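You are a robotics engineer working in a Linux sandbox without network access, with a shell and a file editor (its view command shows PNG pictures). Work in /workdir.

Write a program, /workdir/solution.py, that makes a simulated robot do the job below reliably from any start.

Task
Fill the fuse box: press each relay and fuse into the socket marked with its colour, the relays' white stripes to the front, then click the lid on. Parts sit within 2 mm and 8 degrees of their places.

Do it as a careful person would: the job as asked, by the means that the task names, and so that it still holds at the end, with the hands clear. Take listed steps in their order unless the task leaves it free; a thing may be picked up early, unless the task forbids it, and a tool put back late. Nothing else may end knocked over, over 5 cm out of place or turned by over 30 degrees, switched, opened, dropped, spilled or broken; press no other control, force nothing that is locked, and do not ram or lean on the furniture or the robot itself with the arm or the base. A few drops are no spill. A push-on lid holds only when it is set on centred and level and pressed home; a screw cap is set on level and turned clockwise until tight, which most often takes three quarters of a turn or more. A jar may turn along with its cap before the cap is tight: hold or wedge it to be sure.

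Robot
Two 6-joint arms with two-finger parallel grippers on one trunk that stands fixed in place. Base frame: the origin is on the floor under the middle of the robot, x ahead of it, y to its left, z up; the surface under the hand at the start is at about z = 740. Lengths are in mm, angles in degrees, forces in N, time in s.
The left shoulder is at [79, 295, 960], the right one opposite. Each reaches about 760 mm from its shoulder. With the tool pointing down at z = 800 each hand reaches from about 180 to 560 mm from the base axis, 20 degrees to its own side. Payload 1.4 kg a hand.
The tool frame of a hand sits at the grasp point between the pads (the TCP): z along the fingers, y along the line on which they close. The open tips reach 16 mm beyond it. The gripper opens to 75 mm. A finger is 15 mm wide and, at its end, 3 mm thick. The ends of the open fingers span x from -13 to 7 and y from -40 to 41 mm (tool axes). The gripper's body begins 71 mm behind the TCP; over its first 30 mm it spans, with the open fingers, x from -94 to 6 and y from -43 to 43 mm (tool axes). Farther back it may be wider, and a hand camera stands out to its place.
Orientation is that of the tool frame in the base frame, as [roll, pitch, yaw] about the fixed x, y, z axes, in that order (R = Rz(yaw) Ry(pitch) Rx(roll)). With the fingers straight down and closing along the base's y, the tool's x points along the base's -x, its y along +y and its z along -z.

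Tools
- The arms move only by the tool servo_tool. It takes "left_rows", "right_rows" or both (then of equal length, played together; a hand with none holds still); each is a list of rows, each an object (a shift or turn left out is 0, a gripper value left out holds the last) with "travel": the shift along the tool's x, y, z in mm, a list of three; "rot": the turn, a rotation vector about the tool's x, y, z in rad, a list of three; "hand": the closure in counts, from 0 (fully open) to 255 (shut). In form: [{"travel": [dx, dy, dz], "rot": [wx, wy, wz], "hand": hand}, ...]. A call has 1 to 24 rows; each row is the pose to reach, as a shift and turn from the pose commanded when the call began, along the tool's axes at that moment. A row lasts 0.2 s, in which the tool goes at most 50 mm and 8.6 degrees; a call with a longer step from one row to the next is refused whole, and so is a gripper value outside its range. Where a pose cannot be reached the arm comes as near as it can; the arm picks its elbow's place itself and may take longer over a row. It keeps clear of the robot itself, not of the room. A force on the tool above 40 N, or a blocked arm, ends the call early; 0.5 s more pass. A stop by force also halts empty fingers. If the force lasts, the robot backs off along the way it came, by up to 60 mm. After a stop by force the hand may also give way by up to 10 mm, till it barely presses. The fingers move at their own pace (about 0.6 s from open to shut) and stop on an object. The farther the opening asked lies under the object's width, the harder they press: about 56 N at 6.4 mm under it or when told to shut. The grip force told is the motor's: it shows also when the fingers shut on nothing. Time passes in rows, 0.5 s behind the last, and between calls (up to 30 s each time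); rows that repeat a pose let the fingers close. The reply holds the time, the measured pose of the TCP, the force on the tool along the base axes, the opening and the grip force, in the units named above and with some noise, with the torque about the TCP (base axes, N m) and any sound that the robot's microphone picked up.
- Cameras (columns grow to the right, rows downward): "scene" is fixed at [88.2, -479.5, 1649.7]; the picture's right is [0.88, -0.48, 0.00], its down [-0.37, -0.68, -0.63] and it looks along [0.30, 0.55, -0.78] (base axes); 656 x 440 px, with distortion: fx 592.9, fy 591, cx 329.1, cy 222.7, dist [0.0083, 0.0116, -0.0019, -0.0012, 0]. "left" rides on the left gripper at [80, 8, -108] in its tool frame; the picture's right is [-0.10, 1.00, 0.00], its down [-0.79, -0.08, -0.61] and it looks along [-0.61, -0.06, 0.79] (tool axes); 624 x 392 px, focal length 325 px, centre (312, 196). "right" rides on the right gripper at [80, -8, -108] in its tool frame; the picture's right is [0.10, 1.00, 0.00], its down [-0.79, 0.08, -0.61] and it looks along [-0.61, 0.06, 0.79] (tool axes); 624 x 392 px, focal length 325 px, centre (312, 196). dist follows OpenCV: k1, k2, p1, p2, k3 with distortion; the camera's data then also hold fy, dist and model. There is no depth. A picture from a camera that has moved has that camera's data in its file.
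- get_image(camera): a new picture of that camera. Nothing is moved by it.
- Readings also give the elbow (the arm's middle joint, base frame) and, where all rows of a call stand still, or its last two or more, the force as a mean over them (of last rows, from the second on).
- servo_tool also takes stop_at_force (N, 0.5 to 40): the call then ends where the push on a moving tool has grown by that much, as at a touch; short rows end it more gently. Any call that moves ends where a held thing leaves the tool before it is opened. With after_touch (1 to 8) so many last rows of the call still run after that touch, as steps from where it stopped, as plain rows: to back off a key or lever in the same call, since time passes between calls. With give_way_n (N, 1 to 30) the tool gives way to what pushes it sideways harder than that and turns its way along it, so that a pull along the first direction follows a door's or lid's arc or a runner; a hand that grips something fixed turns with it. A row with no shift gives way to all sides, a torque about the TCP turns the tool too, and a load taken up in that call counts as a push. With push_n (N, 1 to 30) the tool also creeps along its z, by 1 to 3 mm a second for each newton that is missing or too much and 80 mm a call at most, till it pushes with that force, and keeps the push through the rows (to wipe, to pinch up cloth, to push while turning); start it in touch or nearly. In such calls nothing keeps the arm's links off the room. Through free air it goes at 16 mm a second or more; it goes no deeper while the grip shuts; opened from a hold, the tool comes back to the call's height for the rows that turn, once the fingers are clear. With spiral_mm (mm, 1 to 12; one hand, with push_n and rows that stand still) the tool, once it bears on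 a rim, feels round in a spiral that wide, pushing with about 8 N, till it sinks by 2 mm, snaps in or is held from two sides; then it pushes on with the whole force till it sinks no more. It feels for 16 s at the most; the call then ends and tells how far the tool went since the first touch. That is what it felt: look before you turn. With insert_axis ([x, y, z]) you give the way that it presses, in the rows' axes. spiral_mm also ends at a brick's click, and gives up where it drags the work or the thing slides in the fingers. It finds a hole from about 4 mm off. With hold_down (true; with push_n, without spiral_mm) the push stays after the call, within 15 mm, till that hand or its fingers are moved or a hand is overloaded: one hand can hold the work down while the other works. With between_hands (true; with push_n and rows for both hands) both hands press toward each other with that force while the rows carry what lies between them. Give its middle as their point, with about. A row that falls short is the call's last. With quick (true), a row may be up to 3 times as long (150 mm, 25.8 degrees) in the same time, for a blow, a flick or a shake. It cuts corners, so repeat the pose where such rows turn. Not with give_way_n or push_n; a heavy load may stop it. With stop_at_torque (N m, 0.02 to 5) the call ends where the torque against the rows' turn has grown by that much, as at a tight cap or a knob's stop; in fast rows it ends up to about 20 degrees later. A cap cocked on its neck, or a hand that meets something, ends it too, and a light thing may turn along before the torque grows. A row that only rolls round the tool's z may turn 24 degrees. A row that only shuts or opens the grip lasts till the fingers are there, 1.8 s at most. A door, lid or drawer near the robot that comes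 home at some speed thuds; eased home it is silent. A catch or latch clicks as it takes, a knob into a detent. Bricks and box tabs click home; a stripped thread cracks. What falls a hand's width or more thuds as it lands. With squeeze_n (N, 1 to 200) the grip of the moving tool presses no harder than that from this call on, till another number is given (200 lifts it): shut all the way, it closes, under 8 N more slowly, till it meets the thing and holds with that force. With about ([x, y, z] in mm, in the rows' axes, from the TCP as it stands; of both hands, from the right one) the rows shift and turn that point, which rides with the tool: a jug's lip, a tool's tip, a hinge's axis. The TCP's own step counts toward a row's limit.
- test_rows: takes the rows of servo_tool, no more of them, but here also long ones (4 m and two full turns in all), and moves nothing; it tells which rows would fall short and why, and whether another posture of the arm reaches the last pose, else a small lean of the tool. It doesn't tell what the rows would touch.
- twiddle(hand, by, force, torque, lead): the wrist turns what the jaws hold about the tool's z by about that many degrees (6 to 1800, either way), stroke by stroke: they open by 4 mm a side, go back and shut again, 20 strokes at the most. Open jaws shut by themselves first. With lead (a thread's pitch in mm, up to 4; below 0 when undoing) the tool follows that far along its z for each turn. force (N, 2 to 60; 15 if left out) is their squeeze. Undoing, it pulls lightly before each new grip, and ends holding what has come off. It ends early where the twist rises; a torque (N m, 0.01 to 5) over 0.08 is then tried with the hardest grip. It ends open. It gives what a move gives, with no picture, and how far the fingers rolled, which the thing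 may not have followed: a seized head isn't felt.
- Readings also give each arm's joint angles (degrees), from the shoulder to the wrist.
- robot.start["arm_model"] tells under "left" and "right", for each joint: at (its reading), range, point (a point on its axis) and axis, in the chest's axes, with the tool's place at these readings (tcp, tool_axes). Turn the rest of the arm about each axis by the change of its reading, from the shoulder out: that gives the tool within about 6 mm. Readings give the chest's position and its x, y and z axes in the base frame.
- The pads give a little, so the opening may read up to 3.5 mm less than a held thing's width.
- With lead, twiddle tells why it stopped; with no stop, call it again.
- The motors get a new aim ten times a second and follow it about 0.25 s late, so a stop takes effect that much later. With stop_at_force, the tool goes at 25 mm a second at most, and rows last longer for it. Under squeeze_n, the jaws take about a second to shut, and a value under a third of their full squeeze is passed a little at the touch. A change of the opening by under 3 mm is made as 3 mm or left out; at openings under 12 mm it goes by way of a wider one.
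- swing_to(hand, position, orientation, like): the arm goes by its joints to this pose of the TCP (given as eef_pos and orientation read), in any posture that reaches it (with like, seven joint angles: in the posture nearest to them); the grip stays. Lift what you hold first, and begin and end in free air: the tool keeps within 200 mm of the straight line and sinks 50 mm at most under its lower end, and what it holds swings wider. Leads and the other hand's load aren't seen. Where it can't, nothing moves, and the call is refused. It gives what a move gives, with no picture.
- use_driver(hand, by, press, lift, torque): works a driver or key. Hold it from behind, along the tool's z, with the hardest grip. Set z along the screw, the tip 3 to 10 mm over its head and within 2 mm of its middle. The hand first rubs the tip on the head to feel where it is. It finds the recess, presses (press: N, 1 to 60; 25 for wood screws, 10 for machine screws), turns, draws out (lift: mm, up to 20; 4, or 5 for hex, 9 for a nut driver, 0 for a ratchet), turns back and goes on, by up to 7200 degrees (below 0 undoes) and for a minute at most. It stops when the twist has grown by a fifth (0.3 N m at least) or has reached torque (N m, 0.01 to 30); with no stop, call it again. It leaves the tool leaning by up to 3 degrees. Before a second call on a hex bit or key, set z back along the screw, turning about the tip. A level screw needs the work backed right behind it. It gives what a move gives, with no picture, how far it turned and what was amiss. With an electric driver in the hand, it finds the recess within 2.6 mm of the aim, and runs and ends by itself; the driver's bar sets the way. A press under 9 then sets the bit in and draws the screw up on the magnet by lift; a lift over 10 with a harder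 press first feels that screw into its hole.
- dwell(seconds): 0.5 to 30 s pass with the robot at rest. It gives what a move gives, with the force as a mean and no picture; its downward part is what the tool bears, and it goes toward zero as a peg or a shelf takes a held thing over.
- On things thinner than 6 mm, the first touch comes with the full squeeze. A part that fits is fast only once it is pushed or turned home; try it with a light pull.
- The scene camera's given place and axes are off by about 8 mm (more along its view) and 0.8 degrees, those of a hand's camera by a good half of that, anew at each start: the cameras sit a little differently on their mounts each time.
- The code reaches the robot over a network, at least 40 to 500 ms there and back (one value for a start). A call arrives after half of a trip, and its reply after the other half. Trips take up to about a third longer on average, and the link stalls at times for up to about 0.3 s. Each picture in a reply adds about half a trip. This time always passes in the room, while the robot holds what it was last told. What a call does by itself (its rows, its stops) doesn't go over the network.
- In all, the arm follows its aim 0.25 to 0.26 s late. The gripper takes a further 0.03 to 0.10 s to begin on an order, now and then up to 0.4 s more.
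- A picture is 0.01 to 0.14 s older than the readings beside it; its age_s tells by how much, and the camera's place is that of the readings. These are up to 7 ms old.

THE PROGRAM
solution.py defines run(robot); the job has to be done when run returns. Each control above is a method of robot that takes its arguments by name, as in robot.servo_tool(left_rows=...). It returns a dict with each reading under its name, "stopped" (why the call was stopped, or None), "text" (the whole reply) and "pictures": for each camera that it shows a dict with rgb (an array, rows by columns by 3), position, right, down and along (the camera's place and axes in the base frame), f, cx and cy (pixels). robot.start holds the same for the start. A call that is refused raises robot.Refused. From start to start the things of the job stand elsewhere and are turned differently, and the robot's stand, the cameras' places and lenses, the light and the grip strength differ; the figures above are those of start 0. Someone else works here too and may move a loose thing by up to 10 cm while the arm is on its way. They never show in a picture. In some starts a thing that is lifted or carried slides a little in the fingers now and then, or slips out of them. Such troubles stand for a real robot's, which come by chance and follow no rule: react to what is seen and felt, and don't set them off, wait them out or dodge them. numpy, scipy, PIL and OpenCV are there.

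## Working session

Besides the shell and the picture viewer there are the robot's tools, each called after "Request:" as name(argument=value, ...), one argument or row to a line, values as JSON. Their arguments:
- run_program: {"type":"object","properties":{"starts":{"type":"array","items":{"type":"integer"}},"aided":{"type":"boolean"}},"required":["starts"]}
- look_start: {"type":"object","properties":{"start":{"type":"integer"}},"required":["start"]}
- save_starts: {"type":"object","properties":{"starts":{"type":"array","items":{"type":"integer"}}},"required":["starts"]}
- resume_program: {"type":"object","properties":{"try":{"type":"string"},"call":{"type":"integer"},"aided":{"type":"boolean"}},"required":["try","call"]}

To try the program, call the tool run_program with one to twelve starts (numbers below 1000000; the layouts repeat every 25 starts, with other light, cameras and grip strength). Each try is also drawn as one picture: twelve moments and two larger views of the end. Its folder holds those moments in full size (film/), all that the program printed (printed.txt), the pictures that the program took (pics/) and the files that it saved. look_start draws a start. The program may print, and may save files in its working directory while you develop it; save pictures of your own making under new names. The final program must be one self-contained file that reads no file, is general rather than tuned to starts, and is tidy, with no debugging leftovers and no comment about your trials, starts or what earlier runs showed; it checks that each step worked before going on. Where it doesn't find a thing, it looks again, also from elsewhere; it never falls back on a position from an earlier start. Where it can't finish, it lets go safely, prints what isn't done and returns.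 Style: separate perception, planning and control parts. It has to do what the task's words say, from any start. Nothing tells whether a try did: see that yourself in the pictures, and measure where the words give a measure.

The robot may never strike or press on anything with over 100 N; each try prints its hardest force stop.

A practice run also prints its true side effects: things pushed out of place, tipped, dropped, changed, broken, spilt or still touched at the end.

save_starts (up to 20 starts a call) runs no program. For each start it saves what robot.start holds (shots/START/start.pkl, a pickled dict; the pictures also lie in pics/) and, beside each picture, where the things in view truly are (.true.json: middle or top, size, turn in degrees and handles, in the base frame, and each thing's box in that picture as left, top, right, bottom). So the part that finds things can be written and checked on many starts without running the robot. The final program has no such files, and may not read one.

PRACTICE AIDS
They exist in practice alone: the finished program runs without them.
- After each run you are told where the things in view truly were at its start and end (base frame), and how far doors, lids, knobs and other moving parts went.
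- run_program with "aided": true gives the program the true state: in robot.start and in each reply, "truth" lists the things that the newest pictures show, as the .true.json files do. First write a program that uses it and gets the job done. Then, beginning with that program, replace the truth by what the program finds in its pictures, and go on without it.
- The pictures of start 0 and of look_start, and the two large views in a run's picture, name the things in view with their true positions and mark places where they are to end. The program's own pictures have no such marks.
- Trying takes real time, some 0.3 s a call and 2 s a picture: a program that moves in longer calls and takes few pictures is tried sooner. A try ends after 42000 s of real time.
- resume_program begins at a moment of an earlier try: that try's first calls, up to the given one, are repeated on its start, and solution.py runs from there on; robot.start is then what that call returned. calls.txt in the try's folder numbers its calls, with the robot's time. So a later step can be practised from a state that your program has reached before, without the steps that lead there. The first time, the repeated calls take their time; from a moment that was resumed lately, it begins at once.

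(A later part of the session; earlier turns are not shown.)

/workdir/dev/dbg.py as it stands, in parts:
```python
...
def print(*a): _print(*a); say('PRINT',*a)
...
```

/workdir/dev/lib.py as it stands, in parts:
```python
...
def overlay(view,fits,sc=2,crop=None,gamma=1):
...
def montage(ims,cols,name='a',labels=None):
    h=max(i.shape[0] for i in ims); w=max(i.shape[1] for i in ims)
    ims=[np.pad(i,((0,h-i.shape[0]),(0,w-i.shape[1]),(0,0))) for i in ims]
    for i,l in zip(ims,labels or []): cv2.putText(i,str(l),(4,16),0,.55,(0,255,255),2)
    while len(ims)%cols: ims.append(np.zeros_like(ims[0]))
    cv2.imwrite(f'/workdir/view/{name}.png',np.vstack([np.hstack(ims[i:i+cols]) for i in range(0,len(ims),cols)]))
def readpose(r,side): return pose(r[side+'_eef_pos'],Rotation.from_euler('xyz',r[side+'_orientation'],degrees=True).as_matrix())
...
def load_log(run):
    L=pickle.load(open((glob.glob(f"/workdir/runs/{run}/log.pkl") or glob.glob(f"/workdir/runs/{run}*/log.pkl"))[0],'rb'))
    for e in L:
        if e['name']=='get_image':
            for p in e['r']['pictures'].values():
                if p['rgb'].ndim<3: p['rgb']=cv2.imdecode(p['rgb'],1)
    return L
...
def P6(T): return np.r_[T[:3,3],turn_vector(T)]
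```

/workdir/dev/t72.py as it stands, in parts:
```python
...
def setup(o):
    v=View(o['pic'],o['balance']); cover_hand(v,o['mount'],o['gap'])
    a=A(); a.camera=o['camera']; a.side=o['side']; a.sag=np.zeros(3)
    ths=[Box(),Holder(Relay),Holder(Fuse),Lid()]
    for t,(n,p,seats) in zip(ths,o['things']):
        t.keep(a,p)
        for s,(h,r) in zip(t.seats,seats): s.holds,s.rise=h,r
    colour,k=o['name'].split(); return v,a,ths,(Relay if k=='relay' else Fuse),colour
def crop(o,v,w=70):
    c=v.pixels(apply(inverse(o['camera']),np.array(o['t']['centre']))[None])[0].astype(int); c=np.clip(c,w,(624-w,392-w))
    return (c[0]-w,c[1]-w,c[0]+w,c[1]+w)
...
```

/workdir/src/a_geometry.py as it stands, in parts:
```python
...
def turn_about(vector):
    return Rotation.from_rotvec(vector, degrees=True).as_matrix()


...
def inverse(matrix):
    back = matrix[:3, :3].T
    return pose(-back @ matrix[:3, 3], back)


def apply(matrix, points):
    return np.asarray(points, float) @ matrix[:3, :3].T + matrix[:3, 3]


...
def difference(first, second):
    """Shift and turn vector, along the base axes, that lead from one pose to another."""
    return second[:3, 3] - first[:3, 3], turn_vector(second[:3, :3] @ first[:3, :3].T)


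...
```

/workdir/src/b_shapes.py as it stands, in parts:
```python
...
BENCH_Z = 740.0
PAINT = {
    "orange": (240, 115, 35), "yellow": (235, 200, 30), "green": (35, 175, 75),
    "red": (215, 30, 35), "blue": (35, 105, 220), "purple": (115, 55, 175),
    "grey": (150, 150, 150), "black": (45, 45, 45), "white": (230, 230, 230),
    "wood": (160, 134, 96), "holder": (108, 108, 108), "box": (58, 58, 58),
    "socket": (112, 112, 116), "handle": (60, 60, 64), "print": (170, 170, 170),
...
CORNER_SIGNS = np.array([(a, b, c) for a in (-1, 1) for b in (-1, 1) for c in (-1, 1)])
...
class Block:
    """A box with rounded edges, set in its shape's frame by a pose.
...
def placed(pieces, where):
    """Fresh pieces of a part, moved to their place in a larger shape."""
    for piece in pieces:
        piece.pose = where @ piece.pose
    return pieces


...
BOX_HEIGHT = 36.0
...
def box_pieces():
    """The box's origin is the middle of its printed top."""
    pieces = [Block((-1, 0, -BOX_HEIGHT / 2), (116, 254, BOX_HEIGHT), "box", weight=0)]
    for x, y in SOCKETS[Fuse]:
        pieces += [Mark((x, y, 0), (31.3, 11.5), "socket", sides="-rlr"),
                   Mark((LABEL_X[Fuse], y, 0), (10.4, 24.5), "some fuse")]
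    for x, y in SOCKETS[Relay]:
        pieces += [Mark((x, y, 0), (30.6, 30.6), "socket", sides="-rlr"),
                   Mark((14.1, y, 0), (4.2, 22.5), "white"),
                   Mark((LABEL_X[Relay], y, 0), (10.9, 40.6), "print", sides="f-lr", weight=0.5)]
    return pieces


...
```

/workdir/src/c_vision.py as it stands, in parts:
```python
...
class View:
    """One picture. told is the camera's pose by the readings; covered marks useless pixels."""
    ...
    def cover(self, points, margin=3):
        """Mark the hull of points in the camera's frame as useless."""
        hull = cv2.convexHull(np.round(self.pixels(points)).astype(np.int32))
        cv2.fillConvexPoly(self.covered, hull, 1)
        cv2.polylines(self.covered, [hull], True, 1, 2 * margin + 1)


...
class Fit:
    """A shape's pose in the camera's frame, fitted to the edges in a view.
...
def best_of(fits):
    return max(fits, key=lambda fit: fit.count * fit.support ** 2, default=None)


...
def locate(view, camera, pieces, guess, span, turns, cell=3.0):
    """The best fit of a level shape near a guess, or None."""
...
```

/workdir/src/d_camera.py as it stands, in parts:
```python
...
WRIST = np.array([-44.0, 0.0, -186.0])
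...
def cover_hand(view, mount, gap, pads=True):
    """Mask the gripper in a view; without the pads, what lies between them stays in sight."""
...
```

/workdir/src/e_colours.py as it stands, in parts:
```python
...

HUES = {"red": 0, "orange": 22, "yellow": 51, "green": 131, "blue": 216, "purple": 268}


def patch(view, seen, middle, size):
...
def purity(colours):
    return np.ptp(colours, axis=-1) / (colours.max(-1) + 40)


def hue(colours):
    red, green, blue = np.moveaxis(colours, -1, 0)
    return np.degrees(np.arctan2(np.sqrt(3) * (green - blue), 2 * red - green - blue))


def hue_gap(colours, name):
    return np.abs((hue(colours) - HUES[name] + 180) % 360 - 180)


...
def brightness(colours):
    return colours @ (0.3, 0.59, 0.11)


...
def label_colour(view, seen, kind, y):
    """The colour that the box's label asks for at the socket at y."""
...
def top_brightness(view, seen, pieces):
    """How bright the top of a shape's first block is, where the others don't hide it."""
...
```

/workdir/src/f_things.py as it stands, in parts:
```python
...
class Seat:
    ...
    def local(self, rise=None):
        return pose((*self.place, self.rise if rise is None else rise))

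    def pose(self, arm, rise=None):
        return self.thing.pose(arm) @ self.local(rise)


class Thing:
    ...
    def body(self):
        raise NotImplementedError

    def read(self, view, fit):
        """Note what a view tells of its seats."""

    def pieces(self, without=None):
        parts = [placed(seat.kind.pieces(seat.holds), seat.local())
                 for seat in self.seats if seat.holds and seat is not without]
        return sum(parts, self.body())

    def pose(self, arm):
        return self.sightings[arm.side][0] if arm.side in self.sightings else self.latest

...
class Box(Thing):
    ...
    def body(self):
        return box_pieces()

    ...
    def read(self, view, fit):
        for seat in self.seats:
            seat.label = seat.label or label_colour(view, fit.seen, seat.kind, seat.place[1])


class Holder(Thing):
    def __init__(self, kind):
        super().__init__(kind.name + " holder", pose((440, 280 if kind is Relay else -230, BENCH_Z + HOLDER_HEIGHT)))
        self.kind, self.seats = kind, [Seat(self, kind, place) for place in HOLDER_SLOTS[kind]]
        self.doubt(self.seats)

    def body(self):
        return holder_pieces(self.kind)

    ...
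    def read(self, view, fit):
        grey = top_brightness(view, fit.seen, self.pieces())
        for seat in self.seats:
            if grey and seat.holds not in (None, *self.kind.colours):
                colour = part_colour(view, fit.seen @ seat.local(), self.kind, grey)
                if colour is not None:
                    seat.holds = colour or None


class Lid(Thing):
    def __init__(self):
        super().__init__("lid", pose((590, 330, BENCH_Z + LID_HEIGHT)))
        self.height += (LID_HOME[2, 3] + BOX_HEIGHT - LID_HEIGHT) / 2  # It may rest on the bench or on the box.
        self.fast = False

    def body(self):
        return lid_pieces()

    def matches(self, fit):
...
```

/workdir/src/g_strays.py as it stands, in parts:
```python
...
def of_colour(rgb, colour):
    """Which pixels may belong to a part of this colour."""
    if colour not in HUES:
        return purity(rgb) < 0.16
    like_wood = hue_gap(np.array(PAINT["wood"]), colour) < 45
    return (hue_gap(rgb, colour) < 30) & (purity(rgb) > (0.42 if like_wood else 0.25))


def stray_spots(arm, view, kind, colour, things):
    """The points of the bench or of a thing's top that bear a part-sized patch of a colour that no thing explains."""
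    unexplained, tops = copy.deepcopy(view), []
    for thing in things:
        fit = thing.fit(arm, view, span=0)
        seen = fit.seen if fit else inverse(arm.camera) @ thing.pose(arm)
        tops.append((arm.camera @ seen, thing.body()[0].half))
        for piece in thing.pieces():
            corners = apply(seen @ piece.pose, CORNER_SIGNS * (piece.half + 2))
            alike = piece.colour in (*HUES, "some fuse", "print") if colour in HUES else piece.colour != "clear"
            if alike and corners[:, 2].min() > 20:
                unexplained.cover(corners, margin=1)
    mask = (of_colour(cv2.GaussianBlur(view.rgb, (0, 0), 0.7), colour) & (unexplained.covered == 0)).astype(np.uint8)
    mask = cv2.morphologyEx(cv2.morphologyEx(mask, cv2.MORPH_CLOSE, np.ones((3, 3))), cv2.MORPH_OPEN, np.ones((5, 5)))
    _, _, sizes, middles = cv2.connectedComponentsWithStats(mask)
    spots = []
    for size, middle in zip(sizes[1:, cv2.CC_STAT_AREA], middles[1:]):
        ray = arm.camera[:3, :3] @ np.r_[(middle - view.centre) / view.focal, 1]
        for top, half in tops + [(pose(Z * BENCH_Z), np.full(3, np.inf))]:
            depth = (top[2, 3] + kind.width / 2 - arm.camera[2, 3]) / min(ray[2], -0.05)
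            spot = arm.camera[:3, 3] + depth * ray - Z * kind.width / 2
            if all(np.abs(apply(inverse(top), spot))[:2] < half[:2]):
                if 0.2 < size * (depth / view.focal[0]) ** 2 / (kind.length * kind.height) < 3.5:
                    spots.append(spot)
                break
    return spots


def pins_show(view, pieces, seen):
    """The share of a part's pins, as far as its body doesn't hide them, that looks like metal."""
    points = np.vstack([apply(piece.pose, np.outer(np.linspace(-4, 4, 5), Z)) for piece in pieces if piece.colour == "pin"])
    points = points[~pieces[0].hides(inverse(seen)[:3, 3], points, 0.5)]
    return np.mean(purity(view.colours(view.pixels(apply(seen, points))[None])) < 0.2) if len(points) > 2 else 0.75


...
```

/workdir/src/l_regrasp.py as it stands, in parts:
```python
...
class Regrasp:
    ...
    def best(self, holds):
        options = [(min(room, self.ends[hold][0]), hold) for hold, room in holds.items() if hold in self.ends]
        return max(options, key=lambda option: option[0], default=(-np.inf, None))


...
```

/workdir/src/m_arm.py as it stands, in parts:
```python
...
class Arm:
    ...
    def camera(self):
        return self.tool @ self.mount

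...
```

View /workdir/view/a.png

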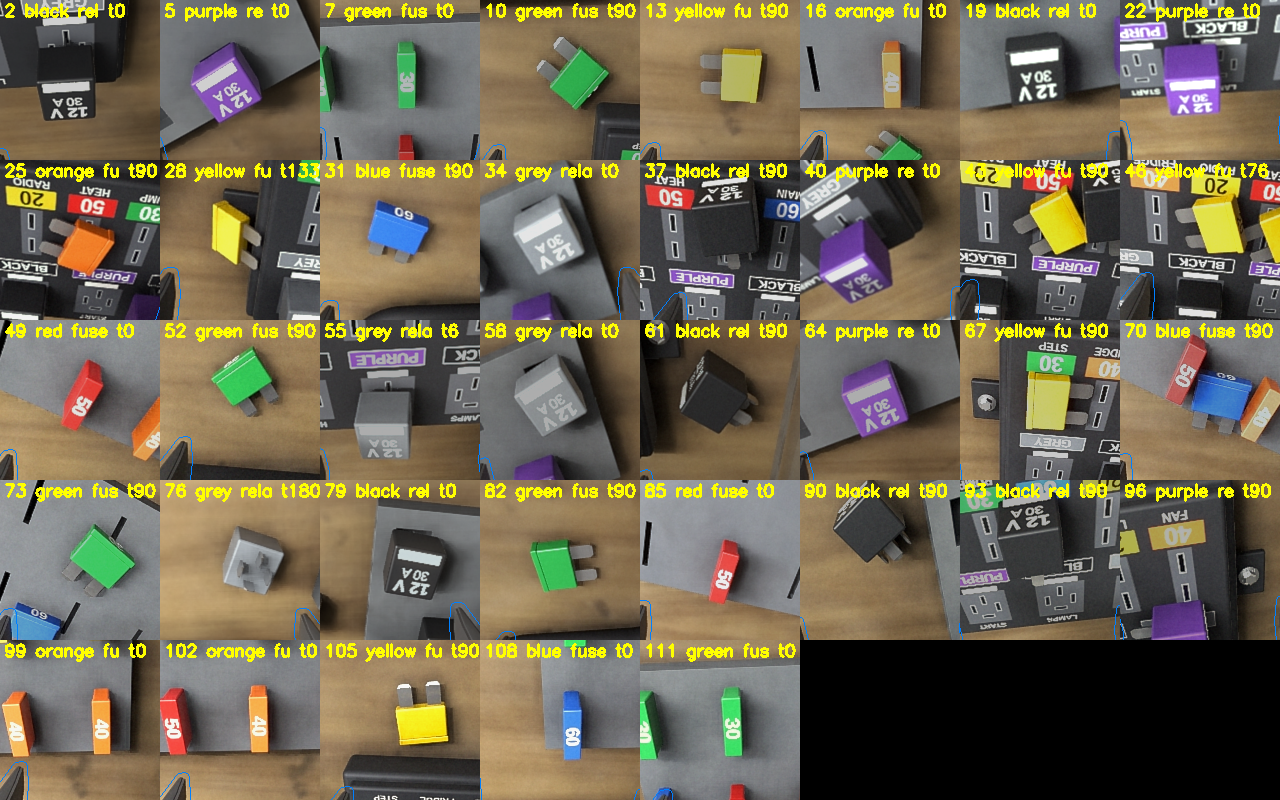

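```bash
cd /workdir; python - <<'EOF'
def sub(path, old, new, count=1):
    s=open(path).read()
    assert s.count(old)>=1, (path, old)
    open(path,'w').write(s.replace(old,new,count))
sub('src/b_shapes.py','''    pieces = [Block((-1, 0, -BOX_HEIGHT / 2), (116, 254, BOX_HEIGHT), "box", weight=0)]
''','''    pieces = [Block((-1, 0, -BOX_HEIGHT / 2), (116, 254, BOX_HEIGHT), "box", weight=0),
              Block((-1, 0, 2 - BOX_HEIGHT), (30, 306, 4), "box", weight=0)]
''')
f='src/f_things.py'
sub(f,'''    def pieces(self, without=None):
        parts = [placed(seat.kind.pieces(seat.holds), seat.local())
                 for seat in self.seats if seat.holds and seat is not without]
        return sum(parts, self.body())
''','''    def odd_pixels(self, view, fit):
        """Where its top doesn't look as it should."""
        return np.zeros_like(view.covered)

    def parts(self, without=None):
        return [piece for seat in self.seats if seat.holds and seat is not without
                for piece in placed(seat.kind.pieces(seat.holds), seat.local())]

    def pieces(self, without=None):
        return self.body() + self.parts(without)
''')
sub(f,'''            seat.label = seat.label or label_colour(view, fit.seen, seat.kind, seat.place[1])
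''','''            seat.label = seat.label or label_colour(view, fit.seen, seat.kind, seat.place[1])

    def odd_pixels(self, view, fit):
        """Where most of the print is hidden."""
        odd, printed = np.zeros_like(view.covered), fit.edges.owner < len(self.body())
        points, hidden = fit.edges.points[printed], ~fit.found[printed]
        near = np.linalg.norm(points[:, None] - points, axis=2) < 14
        for point in apply(fit.seen, points[hidden & (near @ (hidden - 0.55) > 1)]):
            cv2.circle(odd, np.round(view.pixels(point)).astype(int).tolist(), int(8 * view.focal[0] / point[2]), 1, -1)
        return odd
''')
sub(f,'''                if colour is not None:
                    seat.holds = colour or None
''','''                if colour is not None:
                    seat.holds = colour or None

    def odd_pixels(self, view, fit):
        """Where it is much brighter or darker than most of its top."""
        top, grey = np.zeros_like(view.covered), top_brightness(view, fit.seen, self.pieces())
        if grey:
            outline = view.pixels(apply(fit.seen, self.body()[0].corners(-2)[[1, 3, 7, 5]]))
            cv2.fillConvexPoly(top, np.round(outline).astype(np.int32), 1)
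            share = brightness(view.rgb) / grey
            top &= (share > 1.2) | (share < 0.65)
        return top
''')
f='src/g_strays.py'
s=open(f).read()
a=s.index('def stray_spots('); b=s.index('def pins_show(')
s=s[:a]+'''def without_pieces(view, shapes):
    """A copy of a view in which pieces are masked; shapes lists them with the pose in which their shape is seen."""
    view = copy.deepcopy(view)
    for pieces, seen in shapes:
        for piece in pieces:
            corners = apply(seen @ piece.pose, CORNER_SIGNS * (piece.half + 2))
            if corners[:, 2].min() > 20:
                view.cover(corners, margin=1)
    return view


class Scan:
    """What a view shows that no thing explains. rest is the view without the seated parts."""

    def __init__(self, arm, view, things):
        self.camera, self.things = arm.camera, things
        self.fits = [thing.fit(arm, view, span=0) for thing in things]
        self.seen = [fit.seen if fit else inverse(arm.camera) @ thing.pose(arm) for thing, fit in zip(things, self.fits)]
        self.rest = without_pieces(view, zip((thing.parts() for thing in things), self.seen))

    def pixels(self, colour):
        """Which pixels may belong to a loose part. The things are grey or black too, but plain or printed."""
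        alike = [[piece for piece in thing.body() if colour not in HUES or isinstance(piece, Mark)] for thing in self.things]
        free = without_pieces(self.rest, zip(alike, self.seen)).covered == 0
        mask = (of_colour(cv2.GaussianBlur(free[..., None] * self.rest.rgb, (0, 0), 0.7), colour) & free).astype(np.uint8)
        for thing, fit in zip(self.things, self.fits):
            if fit:
                mask |= thing.odd_pixels(self.rest, fit) & (self.rest.covered == 0) & of_colour(self.rest.rgb, colour)
        return cv2.morphologyEx(cv2.morphologyEx(mask, cv2.MORPH_CLOSE, np.ones((3, 3))), cv2.MORPH_OPEN, np.ones((5, 5)))

    def spots(self, kind, colour):
        """The points of the bench or of a thing's top that bear a part-sized patch of such pixels, the largest first."""
        tops = [(self.camera @ seen, thing.body()[0].half) for thing, seen in zip(self.things, self.seen)]
        _, _, sizes, middles = cv2.connectedComponentsWithStats(self.pixels(colour))
        spots = []
        for size, middle in zip(sizes[1:, cv2.CC_STAT_AREA], middles[1:]):
            ray = self.camera[:3, :3] @ np.r_[(middle - self.rest.centre) / self.rest.focal, 1]
            for top, half in tops + [(pose(Z * BENCH_Z), np.full(3, np.inf))]:
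                depth = (top[2, 3] + kind.width / 2 - self.camera[2, 3]) / min(ray[2], -0.05)
                spot = self.camera[:3, 3] + depth * ray - Z * kind.width / 2
                if all(np.abs(apply(inverse(top), spot))[:2] < half[:2]):
                    spots.append((size * (depth / self.rest.focal[0]) ** 2 / (kind.length * kind.height), spot))
                    break
        return [spot for area, spot in sorted(spots, key=lambda each: -each[0]) if 0.2 < area < 4.5]


'''+s[b:]
open(f,'w').write(s)
EOF
cat > dev/t73.py <<'EOF'
exec(open('/workdir/dev/t72.py').read().split("if __name__")[0])
def inslot(t): return t['tilt']<10 and 763<t['centre'][2]<769
ims=[];labs=[];nf=[];miss=0;tot=0
for i,o in enumerate(D):
    if not o['t'] or inslot(o['t']): continue
    v,a,ths,kind,colour=setup(o); sc=Scan(a,v,ths); sp=[s for s in sc.spots(kind,colour) if s[0]<730]
    c=np.array(o['t']['centre']); others=[np.array(t['centre']) for t in o['truth'] if t['name'].endswith(('relay','fuse'))]
    d=[np.linalg.norm((s-c)[:2]) for s in sp]; false=[s for s in sp if min(np.linalg.norm((s-x)[:2]) for x in others+[c])>30]
    tot+=1; nf.append(len(false)); best=sp[int(np.argmin(d))] if sp else None
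    level=c[2]-(19 if o['t']['tilt'] in(0,180) else 14) if kind is Relay else c[2]-4
    bad=not d or min(d)>27 or abs(best[2]-level)>14
    if bad or false:
        print(i,o['name'],o['d'],'tilt',o['t']['tilt'],c,'MISS' if bad else '',best,'false',[tuple(s.round().astype(int).tolist()) for s in false])
    if bad:
        miss+=1; im=overlay(v,[],1); im[sc.pixels(colour)>0]//=2; im[...,2][sc.pixels(colour)>0]+=120
        x=crop(o,v,130); ims.append(im[x[1]:x[3],x[0]:x[2]]); labs.append(f"{i} {o['name']}")
print(tot,'miss',miss,'false/view',np.mean(nf))
if ims: montage(ims,5,'a',labs)
EOF
python dev/t73.py
```

```text
1 black relay 300 tilt 0 [555. 119. 795.]  [545.01 110.38 780.36] false [(617, 115, 740)]
2 black relay 200 tilt 0 [555. 119. 795.]  [545.57 107.94 779.5 ] false [(614, -111, 740), (615, 104, 740)]
11 yellow fuse 300 tilt 90 [ 508. -197.  744.] MISS None false []
12 yellow fuse 300 tilt 90 [ 508. -197.  744.] MISS None false []
26 yellow fuse 300 tilt 133 [ 526. -124.  760.] MISS [ 529.84 -138.89  740.  ] false []
27 yellow fuse 300 tilt 133 [ 526. -124.  760.] MISS [ 532.09 -137.51  740.  ] false []
28 yellow fuse 200 tilt 133 [ 526. -124.  760.] MISS [ 530.22 -132.92  740.  ] false []
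35 black relay 300 tilt 90 [482. -63. 790.]  [463.74 -55.25 779.89] false [(421, 163, 763), (439, 112, 763)]
36 black relay 300 tilt 90 [482. -63. 790.]  [474.44 -63.4  779.73] false [(675, -323, 740), (422, 158, 762), (440, 106, 762)]
37 black relay 200 tilt 90 [482. -63. 790.]  [467.56 -59.3  779.95] false [(445, 104, 763)]
38 purple relay 300 tilt 0 [555.  21. 795.] MISS [537.02  -0.05 781.83] false []
53 grey relay 300 tilt 6 [552.  18. 794.]  [533.86   4.59 781.03] false [(703, -205, 740)]
54 grey relay 300 tilt 6 [552.  18. 794.]  [544.9    6.61 781.11] false [(618, -116, 740), (634, 230, 786), (544, -768, 740), (547, -705, 740), (604, -28, 740), (642, 211, 740)]
55 grey relay 200 tilt 6 [552.  18. 794.]  [550.72   7.66 787.8 ] false [(707, 270, 740), (643, -2, 740)]
59 black relay 300 tilt 90 [553. 196. 754.]  [550.1  181.62 740.  ] false [(601, -39, 740)]
60 black relay 300 tilt 90 [553. 196. 754.]  [545.82 186.45 740.  ] false [(597, -81, 740)]
61 black relay 200 tilt 90 [553. 196. 754.]  [550.6  192.16 740.  ] false [(551, 157, 740)]
66 yellow fuse 300 tilt 90 [495. -80. 780.] MISS None false []
74 grey relay 300 tilt 180 [384.  64. 759.]  [384.85  71.37 740.  ] false [(661, -193, 740), (353, 205, 760), (353, 174, 760)]
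76 grey relay 200 tilt 180 [384.  64. 759.]  [386.89  70.93 740.  ] false [(353, 195, 759)]
88 black relay 300 tilt 90 [366. 154. 754.]  [344.84 155.19 740.  ] false [(641, -189, 740), (339, 202, 770)]
89 black relay 300 tilt 90 [366. 154. 754.]  [345.15 155.82 740.  ] false [(332, 202, 769), (322, 258, 769), (380, 274, 769), (373, 335, 769)]
90 black relay 200 tilt 90 [366. 154. 754.]  [344.84 151.13 740.  ] false [(327, 251, 768), (337, 199, 768), (664, -259, 740)]
91 black relay 300 tilt 90 [496.   8. 790.]  [480.08  -4.56 781.6 ] false [(706, -217, 740)]
92 black relay 300 tilt 90 [496.   8. 790.]  [488.08  27.01 779.59] false [(702, 185, 740), (573, -91, 780)]
93 black relay 200 tilt 90 [496.   8. 790.]  [478.46   9.45 786.69] false [(690, 172, 740)]
94 purple relay 300 tilt 90 [525.  65. 790.] MISS None false []
96 purple relay 200 tilt 90 [525.  65. 790.] MISS [627.66  43.2  740.  ] false [(628, 43, 740)]
69 miss 9 false/view 0.5652173913043478
```

View /workdir/view/a.png

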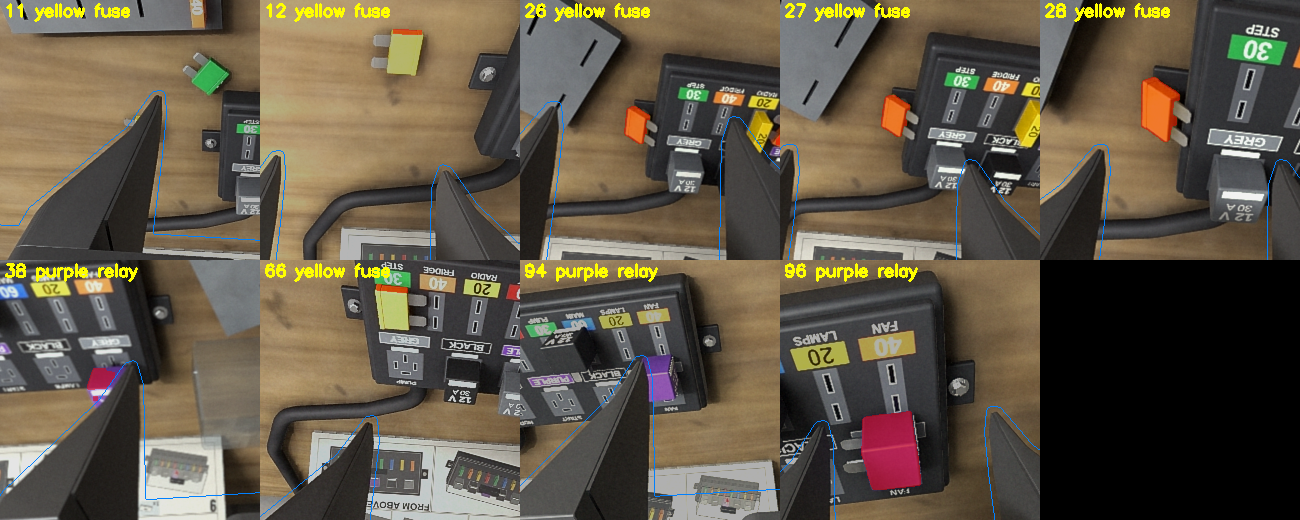

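```bash
cd /workdir; grep -n -B16 "holder has moved" runs/027_start8/trace.txt | cut -c1-170; python - <<'EOF'
def sub(path, old, new, count=1):
    s=open(path).read()
    assert s.count(old)>=1, (path, old)
    open(path,'w').write(s.replace(old,new,count))
sub('src/g_strays.py','''    like_wood = hue_gap(np.array(PAINT["wood"]), colour) < 45
    return (hue_gap(rgb, colour) < 30) & (purity(rgb) > (0.42 if like_wood else 0.25))
''','''    return (hue_gap(rgb, colour) < 30) & (purity(rgb) > np.where(hue_gap(rgb, "wood") < 13, 0.42, 0.25))
''')
sub('src/e_colours.py','''    return np.abs((hue(colours) - HUES[name] + 180) % 360 - 180)''','''    return np.abs((hue(colours) - HUES.get(name, WOOD_HUE) + 180) % 360 - 180)''')
sub('src/e_colours.py','''"purple": 268}
''','''"purple": 268}
WOOD_HUE = 36
''')
EOF
python dev/t73.py | grep -v -E "(black|grey) relay"
```

```text
53-[64 117s]   true black relay [366.0, 154.0, 754.0] -54.0 90
54-[68 121s] CARRY left black from relay holder (29, -29) to relay place 3 of the fuse box lean 32 room 36
55-[70 125s]   see relay holder left [365.68 267.46 767.71  -0.     0.    12.  ] sup 0.99 301 sag [0.71 6.29]
56-[72 126s]   see relay holder left [364.17 266.62 766.64   0.    -0.    11.94] sup 0.99 368 sag [0.57 6.72]
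57-[74 130s]   took [-0.69  0.27 -0.21  0.06 -0.03 -0.05] gap 27.2
58-[76 134s] DROP black relay row 10 [538.34 -35.02 847.85]
59-[79 138s]   true black relay [496.0, 8.0, 790.0] -88.0 90
60-[82 145s]   mount right [-3.08 -2.53 -4.41] 0.99
61-[85 154s] CARRY left purple from relay holder (29, 29) to relay place 3 of the fuse box lean 32 room 32
62-[87 157s]   see relay holder left [368.83 266.65 767.2    0.    -0.    12.18] sup 0.99 211 sag [0.48 5.92]
63-[89 159s]   see relay holder left [367.23 267.05 766.44   0.    -0.    12.23] sup 0.99 294 sag [0.45 6.32]
64-[91 162s]   took [-0.71  0.1   0.3   0.37  0.02  0.03] gap 27.2
65-[93 168s] DROP purple relay row 12 [537.42 -36.42 850.69]
66-[96 172s]   true purple relay [525.0, 65.0, 790.0] 180.0 90
67-[100 176s] CARRY left grey from relay holder (-29, 58) to relay place 1 of the fuse box lean 16 room 31
68-[102 179s]   see relay holder left [332.68 260.8  755.64   0.     0.    13.78] sup 0.86 143 sag [-1.76  2.85]
69:[102 179s] PRINT the relay holder has moved
11 yellow fuse 300 tilt 90 [ 508. -197.  744.] MISS None false []
12 yellow fuse 300 tilt 90 [ 508. -197.  744.]  [ 501.4  -187.29  740.  ] false [(617, -317, 740), (564, -365, 740), (573, -451, 740), (681, -358, 740), (559, -306, 740)]
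26 yellow fuse 300 tilt 133 [ 526. -124.  760.] MISS [ 529.84 -138.89  740.  ] false []
27 yellow fuse 300 tilt 133 [ 526. -124.  760.] MISS [ 532.09 -137.51  740.  ] false []
28 yellow fuse 200 tilt 133 [ 526. -124.  760.] MISS [ 530.22 -132.92  740.  ] false []
38 purple relay 300 tilt 0 [555.  21. 795.] MISS [537.02  -0.05 781.83] false []
94 purple relay 300 tilt 90 [525.  65. 790.] MISS None false []
96 purple relay 200 tilt 90 [525.  65. 790.] MISS [627.66  43.2  740.  ] false [(628, 43, 740)]
69 miss 7 false/view 0.6376811594202898
```

```bash
cd /workdir; cat > dev/t74.py <<'EOF'
exec(open('/workdir/dev/lib.py').read())
L=load_log('027_start8'); ims=[];labs=[]
for e in L:
    if e['n'] in (87,96,98,100,102) and e['name']=='get_image':
        p=list(e['r']['pictures'].values())[0]; v=View(p); print(e['n'],P6(readpose(e['last'],'left')),p.get('age_s'),e['last']['left_joint angles'] if 'left_joint angles' in e['last'] else '')
        fits=[]
        for m in e.get('marks',[]):
            if m['what']=='sight' and m['seen'] is not None:
                h=Holder(Relay)
                for s,(a,b) in zip(h.seats,m['seats']): s.holds,s.rise=a,b
                cover_hand(v,m['mount'],m['gap']); fits.append(Fit(v,h.pieces(),m['seen'],(.01,)*6,(2,)))
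        ims.append(overlay(v,fits,1)); labs.append(e['n'])
    if e['name']=='servo_tool' and 92<e['n']<103: print(e['n'],list(e['kw']),len(list(e['kw'].values())[0]),e['r']['time_s'],e['r']['left_eef_pos'])
montage(ims,2,'a',labs)
EOF
python dev/t74.py
```

```text
87 [404.1  298.3  859.7  -15.78 141.31   3.01] 0.022 [2.3, 1.7, 0.0, 137.7, 3.4, 97.5, 12.6]
93 ['left_rows'] 15 167.7 [553.2, -50.8, 857.5]
94 ['left_rows'] 2 169.1 [551.3, -49.1, 854.8]
95 ['left_rows'] 10 171.7 [456.6, 123.3, 905.6]
96 [456.6  123.3  905.6   -0.87 173.75  -3.43] 0.026 [21.9, 41.3, 0.0, 64.5, 67.5, 90.2, 22.4]
97 ['left_rows'] 5 173.5 [499.6, 100.7, 942.9]
98 [499.6  100.7  942.9   -0.46 163.92  -4.7 ] 0.033 [23.5, 44.7, 0.0, 50.4, 68.9, 93.5, 23.3]
99 ['left_rows'] 7 175.9 [540.2, 49.1, 854.3]
100 [540.2   49.1  854.3   -0.68 163.7   -5.08] 0.048 [26.8, 66.8, 0.0, 29.4, 67.7, 94.2, 26.6]
101 ['left_rows'] 13 179.4 [345.7, 318.8, 855.4]
102 [345.7  318.8  855.4  -17.72 156.72   2.18] 0.023 [-3.5, -0.1, 0.0, 134.8, 23.1, 92.7, 8.9]
```

View /workdir/view/a.png

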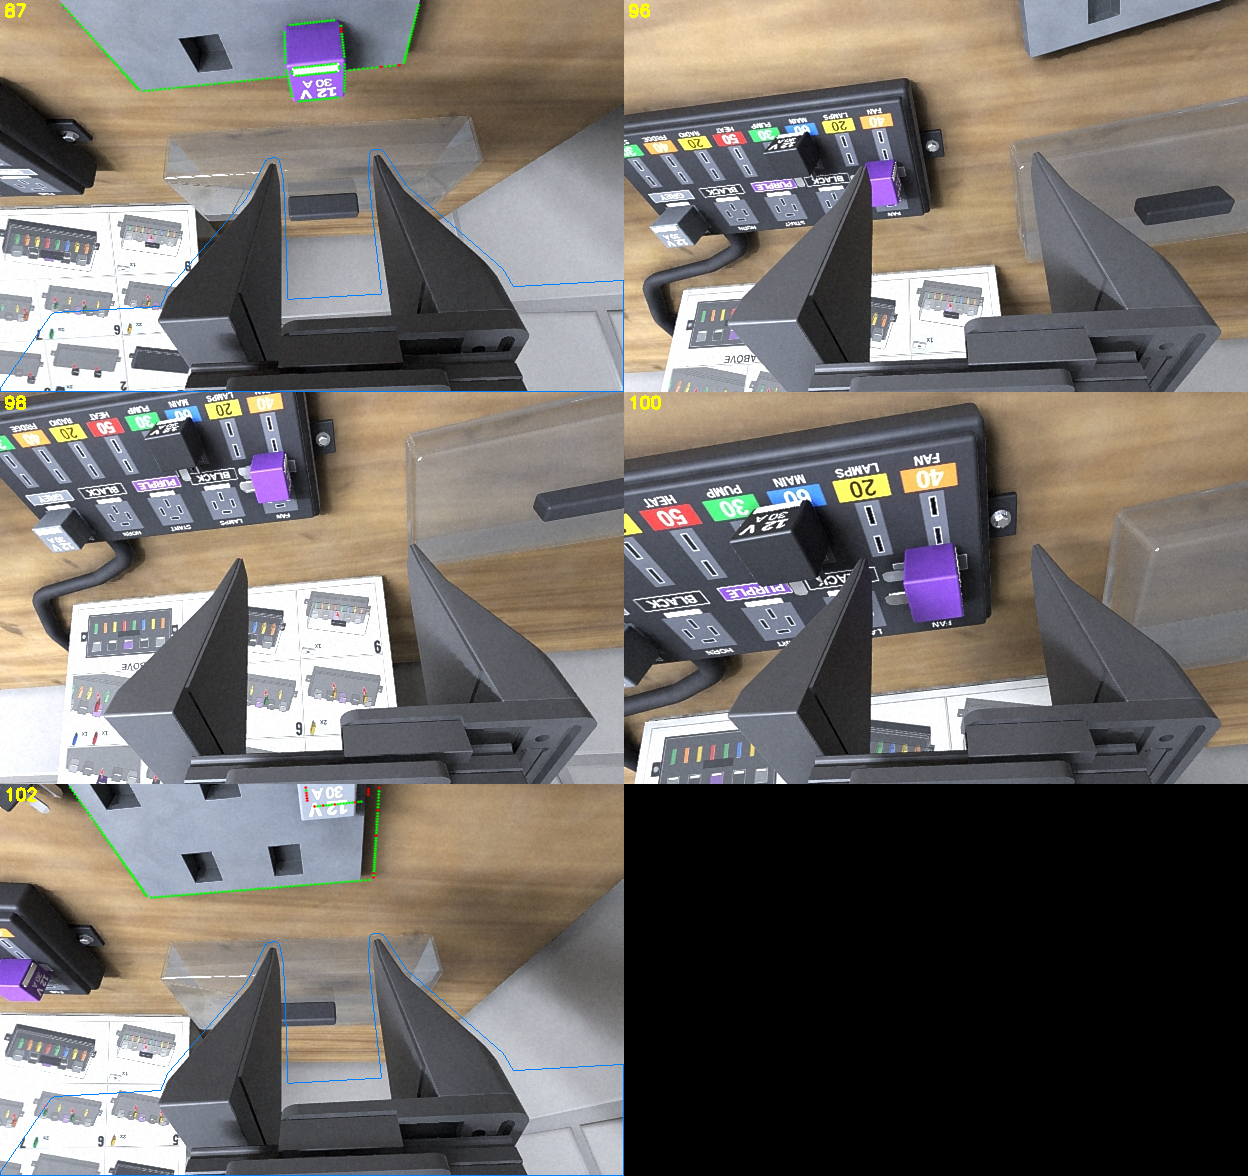

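```bash
cd /workdir; grep -E "see|mount" runs/027_start8/trace.txt | grep left | cut -c1-130 | head -40; cat > dev/t75.py <<'EOF'
exec(open('/workdir/dev/lib.py').read())
L=load_log('027_start8')
mount=[m['mount'] for e in L for m in e.get('marks',[]) if m['what']=='stray' and m['side']=='left'][-1]
B=pose((520.7,-30,776))
for e in L:
    if e['name']=='get_image' and 'left' in e['r']['pictures'] and e['n'] in (2,59,61,63,65,79,96,98,100):
        p=e['r']['pictures']['left']; v=View(p); cover_hand(v,mount,75); T=readpose(e['last'],'left'); cam=T@mount
        f=locate(v,cam,box_pieces(),B,150,[-5,0,5])
        if f: 
            true=B@inverse(f.seen)@inverse(mount); print(e['n'],'%.2f'%f.support,f.count,'read',P6(T)[:3],'true-read',*difference(T,true),'told-read',P6(inverse(T)@v.told)[:3])
EOF
python dev/t75.py
```

```text
[0 0s]   mount left [-6.07 -0.09 -3.26] 0.94
[2 3s]   mount left [-6.02 -0.25 -2.94] 0.98
[2 3s]   see fuse box left NONE
[4 6s]   mount left [-6.03 -0.13 -3.16] 0.99
[4 6s]   see fuse box left [509.95 -30.17 784.     0.    -0.     2.54] sup 0.99 710 sag [-0.12  6.23]
[10 23s]   mount left [-6.03 -0.1  -3.21] 0.99
[10 23s]   see relay holder left [367.51 261.33 764.65   0.    -0.    11.98] sup 0.94 222 sag [-0.73  5.75]
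[12 26s]   see relay holder left [365.7  264.29 765.16  -0.     0.    11.86] sup 0.93 488 sag [-0.69  5.9 ]
[16 32s]   see lid left [558.45 331.83 789.55  -0.     0.     7.77] sup 0.92 203 sag [0.86 6.32]
[18 39s]   see relay holder left [366.16 267.81 766.46  -0.     0.    12.19] sup 0.98 601 sag [0.18 6.23]
[20 41s]   see relay holder left [366.09 267.05 766.39   0.    -0.    12.19] sup 0.96 612 sag [0.1  6.21]
[26 52s]   see fuse box left [505.73 -35.95 787.    -0.     0.     2.47] sup 1.00 708 sag [0.32 6.83]
[28 54s]   see fuse box left [503.23 -32.89 787.15  -0.     0.     2.57] sup 1.00 827 sag [0.61 7.28]
[33 63s]   see fuse box left [505.37 -35.58 788.04   0.    -0.     2.62] sup 0.96 617 sag [0.4  6.87]
[55 105s]   see relay holder left [362.43 266.95 767.17  -0.     0.    12.03] sup 0.98 511 sag [0.25 6.59]
[57 106s]   see relay holder left [362.71 266.15 766.82   0.    -0.    12.09] sup 0.97 542 sag [0.17 6.53]
[70 125s]   see relay holder left [365.68 267.46 767.71  -0.     0.    12.  ] sup 0.99 301 sag [0.71 6.29]
[72 126s]   see relay holder left [364.17 266.62 766.64   0.    -0.    11.94] sup 0.99 368 sag [0.57 6.72]
[87 157s]   see relay holder left [368.83 266.65 767.2    0.    -0.    12.18] sup 0.99 211 sag [0.48 5.92]
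[89 159s]   see relay holder left [367.23 267.05 766.44   0.    -0.    12.23] sup 0.99 294 sag [0.45 6.32]
[102 179s]   see relay holder left [332.68 260.8  755.64   0.     0.    13.78] sup 0.86 143 sag [-1.76  2.85]
2 0.40 183 read [442.3  32.4 927.8] true-read [-96.78  55.36   9.47] [-0.04 -0.12  3.36] told-read [  79.36    7.76 -108.37]
79 0.43 262 read [464.   90.6 907. ] true-read [14.32 29.69 14.06] [-3.36 14.49 -4.68] told-read [  79.85    7.96 -108.32]
96 0.41 177 read [456.6 123.3 905.6] true-read [-95.75  47.95  11.05] [1.54 3.02 5.39] told-read [  79.79    7.88 -108.15]
98 0.38 303 read [499.6 100.7 942.9] true-read [-18.11  20.93 -28.05] [-2.38  1.05  2.73] told-read [  79.63    7.88 -108.28]
100 0.32 268 read [540.2  49.1 854.3] true-read [-59.94  48.55   3.77] [-1.74 -4.92 -6.6 ] told-read [  81.04    8.67 -107.32]
```

```bash
cd /workdir; cat > dev/t75.py <<'EOF'
exec(open('/workdir/dev/lib.py').read())
L=load_log('027_start8'); bal=[m['balance'] for e in L for m in e.get('marks',[]) if m['what']=='stray' and m['side']=='left'][-1]
mount=[m['mount'] for e in L for m in e.get('marks',[]) if m['what']=='stray' and m['side']=='left'][-1]
B=pose((520.7,-30,776))
for e in L:
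    if e['name']=='get_image' and 'left' in e['r']['pictures'] and e['n'] in (2,4,79,96,98,100):
        p=e['r']['pictures']['left']; v=View(p,bal); cover_hand(v,mount,75); T=readpose(e['last'],'left'); fs=[]
        for sag in (0,4,8,12,16):
            w=apply(T,WRIST); R=turn_about(Y*sag); cam=pose(w-R@w,R)@T@mount
            fs.append(locate(v,cam,box_pieces(),B,150,[-5,0,5]))
        f=best_of(filter(None,fs))
        true=B@inverse(f.seen)@inverse(mount); print(e['n'],'%.2f'%f.support,f.count,'read',P6(T)[:3],'true-read',*difference(T,true),e['last']['left_joint angles'])
EOF
python dev/t75.py
```

```text
2 0.99 674 read [442.3  32.4 927.8] true-read [  0.76  14.6  -10.89] [ 4.13  5.27 -2.64] [36.0, 35.3, 0.0, 69.9, 56.4, 101.4, 34.7]
4 0.99 710 read [472.8 105.3 940.4] true-read [-1.83 10.81 -6.68] [ 2.62  5.65 -2.53] [24.5, 42.2, 0.0, 54.9, 71.4, 94.3, 24.3]
79 0.91 622 read [464.   90.6 907. ] true-read [-1.77 11.56 -4.99] [ 2.45  5.42 -2.5 ] [25.0, 47.5, 0.0, 53.5, 72.4, 89.9, 25.2]
96 0.88 580 read [456.6 123.3 905.6] true-read [-1.59  9.67 -4.51] [ 2.06  5.64 -2.49] [21.9, 41.3, 0.0, 64.5, 67.5, 90.2, 22.4]
98 0.87 687 read [499.6 100.7 942.9] true-read [-1.82 12.36 -8.89] [ 2.62  5.66 -2.38] [23.5, 44.7, 0.0, 50.4, 68.9, 93.5, 23.3]
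100 0.37 355 read [540.2  49.1 854.3] true-read [-20.18  40.46  -7.67] [-1.42 17.6  -5.54] [26.8, 66.8, 0.0, 29.4, 67.7, 94.2, 26.6]
```

```bash
cd /workdir; cat > dev/t76.py <<'EOF'
exec(open('/workdir/dev/lib.py').read())
L=load_log('027_start8'); bal=[m['balance'] for e in L for m in e.get('marks',[]) if m['what']=='stray' and m['side']=='left'][-1]
mount=[m['mount'] for e in L for m in e.get('marks',[]) if m['what']=='stray' and m['side']=='left'][-1]
B=pose((520.7,-30,776)); e=[e for e in L if e['n']==100][0]; p=e['r']['pictures']['left']
obj=np.array([(-44.7,106.7,0),(-44.7,76.2,0),(-44.7,-15.2,0),(4.4,0,0),(31.5,0,0),(31.5,-50,0)],float); img=np.array([(305,86),(238,95),(51,127),(124,198),(149,229),(72,238)],float)
K=np.array([[p['f'],0,p['cx']],[0,p['f'],p['cy']],[0,0,1]]); ok,r,t=cv2.solvePnP(obj,img,K,None)
v=View(p,bal); cover_hand(v,mount,75)
f=Fit(v,box_pieces(),pose(t.ravel(),cv2.Rodrigues(r)[0]),(8,8,8,4,4,4)); T=readpose(e['last'],'left')
true=B@inverse(f.seen)@inverse(mount); print(f.support,f.count,P6(T),*difference(T,true),{k:p[k] for k in p if k!='rgb'})
print(e['r'].get('text')); print(e['last']['text'][:900])
EOF
python dev/t76.py
```

```text
0.8097447795823666 698 [540.2   49.1  854.3   -0.68 163.7   -5.08] [-33.18  30.9  -42.29] [ 5.83 12.22 -2.49] {'position': array([432.4,  62.8, 934. ]), 'right': array([ 0.09,  1.  , -0.03]), 'down': array([ 0.59, -0.03,  0.8 ]), 'along': array([ 0.8 , -0.09, -0.59]), 'f': 325.2, 'cx': 312.0, 'cy': 196.0, 'age_s': 0.048}
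taken
time_s: 175.9
left_eef_pos: [540.2, 49.1, 854.3]
left_orientation: [-176.3, 16.2, -179.0]
left_ft_force: [-5.1, 2.9, -2.0]
left_wrist_torque: [-0.06, -0.03, -0.04]
left_finger_gap: 75.0
left_grip_force: 0.1
left_joint angles: [26.8, 66.8, 0.0, 29.4, 67.7, 94.2, 26.6]
left_elbow: [295.2, 182.1, 1064.0]
right_eef_pos: [338.5, -437.7, 929.2]
right_orientation: [-177.1, 9.9, 180.0]
right_ft_force: [0.4, -0.2, -0.4]
right_wrist_torque: [-0.01, 0.01, -0.05]
right_finger_gap: 75.0
right_grip_force: 0.1
right_joint angles: [-23.8, 8.6, 0.0, 106.1, 55.1, 88.7, -23.4]
right_elbow: [115.1, -323.9, 1221.1]
left joints allow a turn about the tool's z of: [150.0, -90.0]
chest position: [-0.0, -0.1, 960.1]
chest axes: [[1.0, 0.0, 0.0], [0.0, 1.0, 0.0], [0.0, 0.0, 1.0]]
```

```bash
cd /workdir; cat > dev/t77.py <<'EOF'
import glob,re,numpy as np,collections
np.set_printoptions(suppress=True,precision=1,linewidth=200)
n=0
for d in sorted(glob.glob('/workdir/runs/02[0-9]_*/trace.txt')):
    G=collections.defaultdict(list)
    for l in open(d):
        m=re.match(r'\[(\d+) \d+s\]\s+see (fuse box|relay holder|fuse holder) (left|right) \[(.*?)\] sup (\S+) (\d+) sag \[(.*?)\]',l)
        if m: G[m[2],m[3]].append([int(m[1]),*map(float,m[4].split()[:3]),*map(float,m[7].split()),float(m[5]),int(m[6])])
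    for k,v in G.items():
        v=np.array(v); n+=len(v); med=np.median(v,0); off=v-med
        for a,o in zip(v,off):
            if np.linalg.norm(o[1:4])>16 or abs(o[5])>2.4: print(d.split('/')[3],k,int(a[0]),o[1:6],a[6:])
print(n)
EOF
python dev/t77.py | cut -c1-130 | tail -40
```

```text
020_start16 ('fuse box', 'right') 34 [16.4  0.9  5.  -1.7 -2.8] [  0.9 269. ]
022_start20 ('relay holder', 'left') 63 [19.   0.   1.5  1.  -3.5] [  0.8 175. ]
022_start20 ('relay holder', 'left') 65 [14.5  0.3  0.1  0.8 -2.8] [  0.7 178. ]
024_start10 ('fuse box', 'left') 3 [11.6 -3.4  3.8 -0.3 -3. ] [  1. 684.]
026_start9 ('relay holder', 'right') 51 [-111.5  227.9    1.3   -0.3    0.1] [  1. 539.]
026_start9 ('relay holder', 'right') 53 [-110.2  227.1    0.8   -0.4    0.2] [  1. 570.]
026_start9 ('relay holder', 'right') 313 [ 110.2 -227.1   -3.3    0.8   -0.1] [  0.7 117. ]
026_start9 ('relay holder', 'right') 319 [ 113.7 -237.1   -0.8    0.3   -0.3] [  0.7 256. ]
027_start8 ('relay holder', 'left') 102 [-33.   -5.8 -10.8  -1.9  -3.4] [  0.9 143. ]
2318
```

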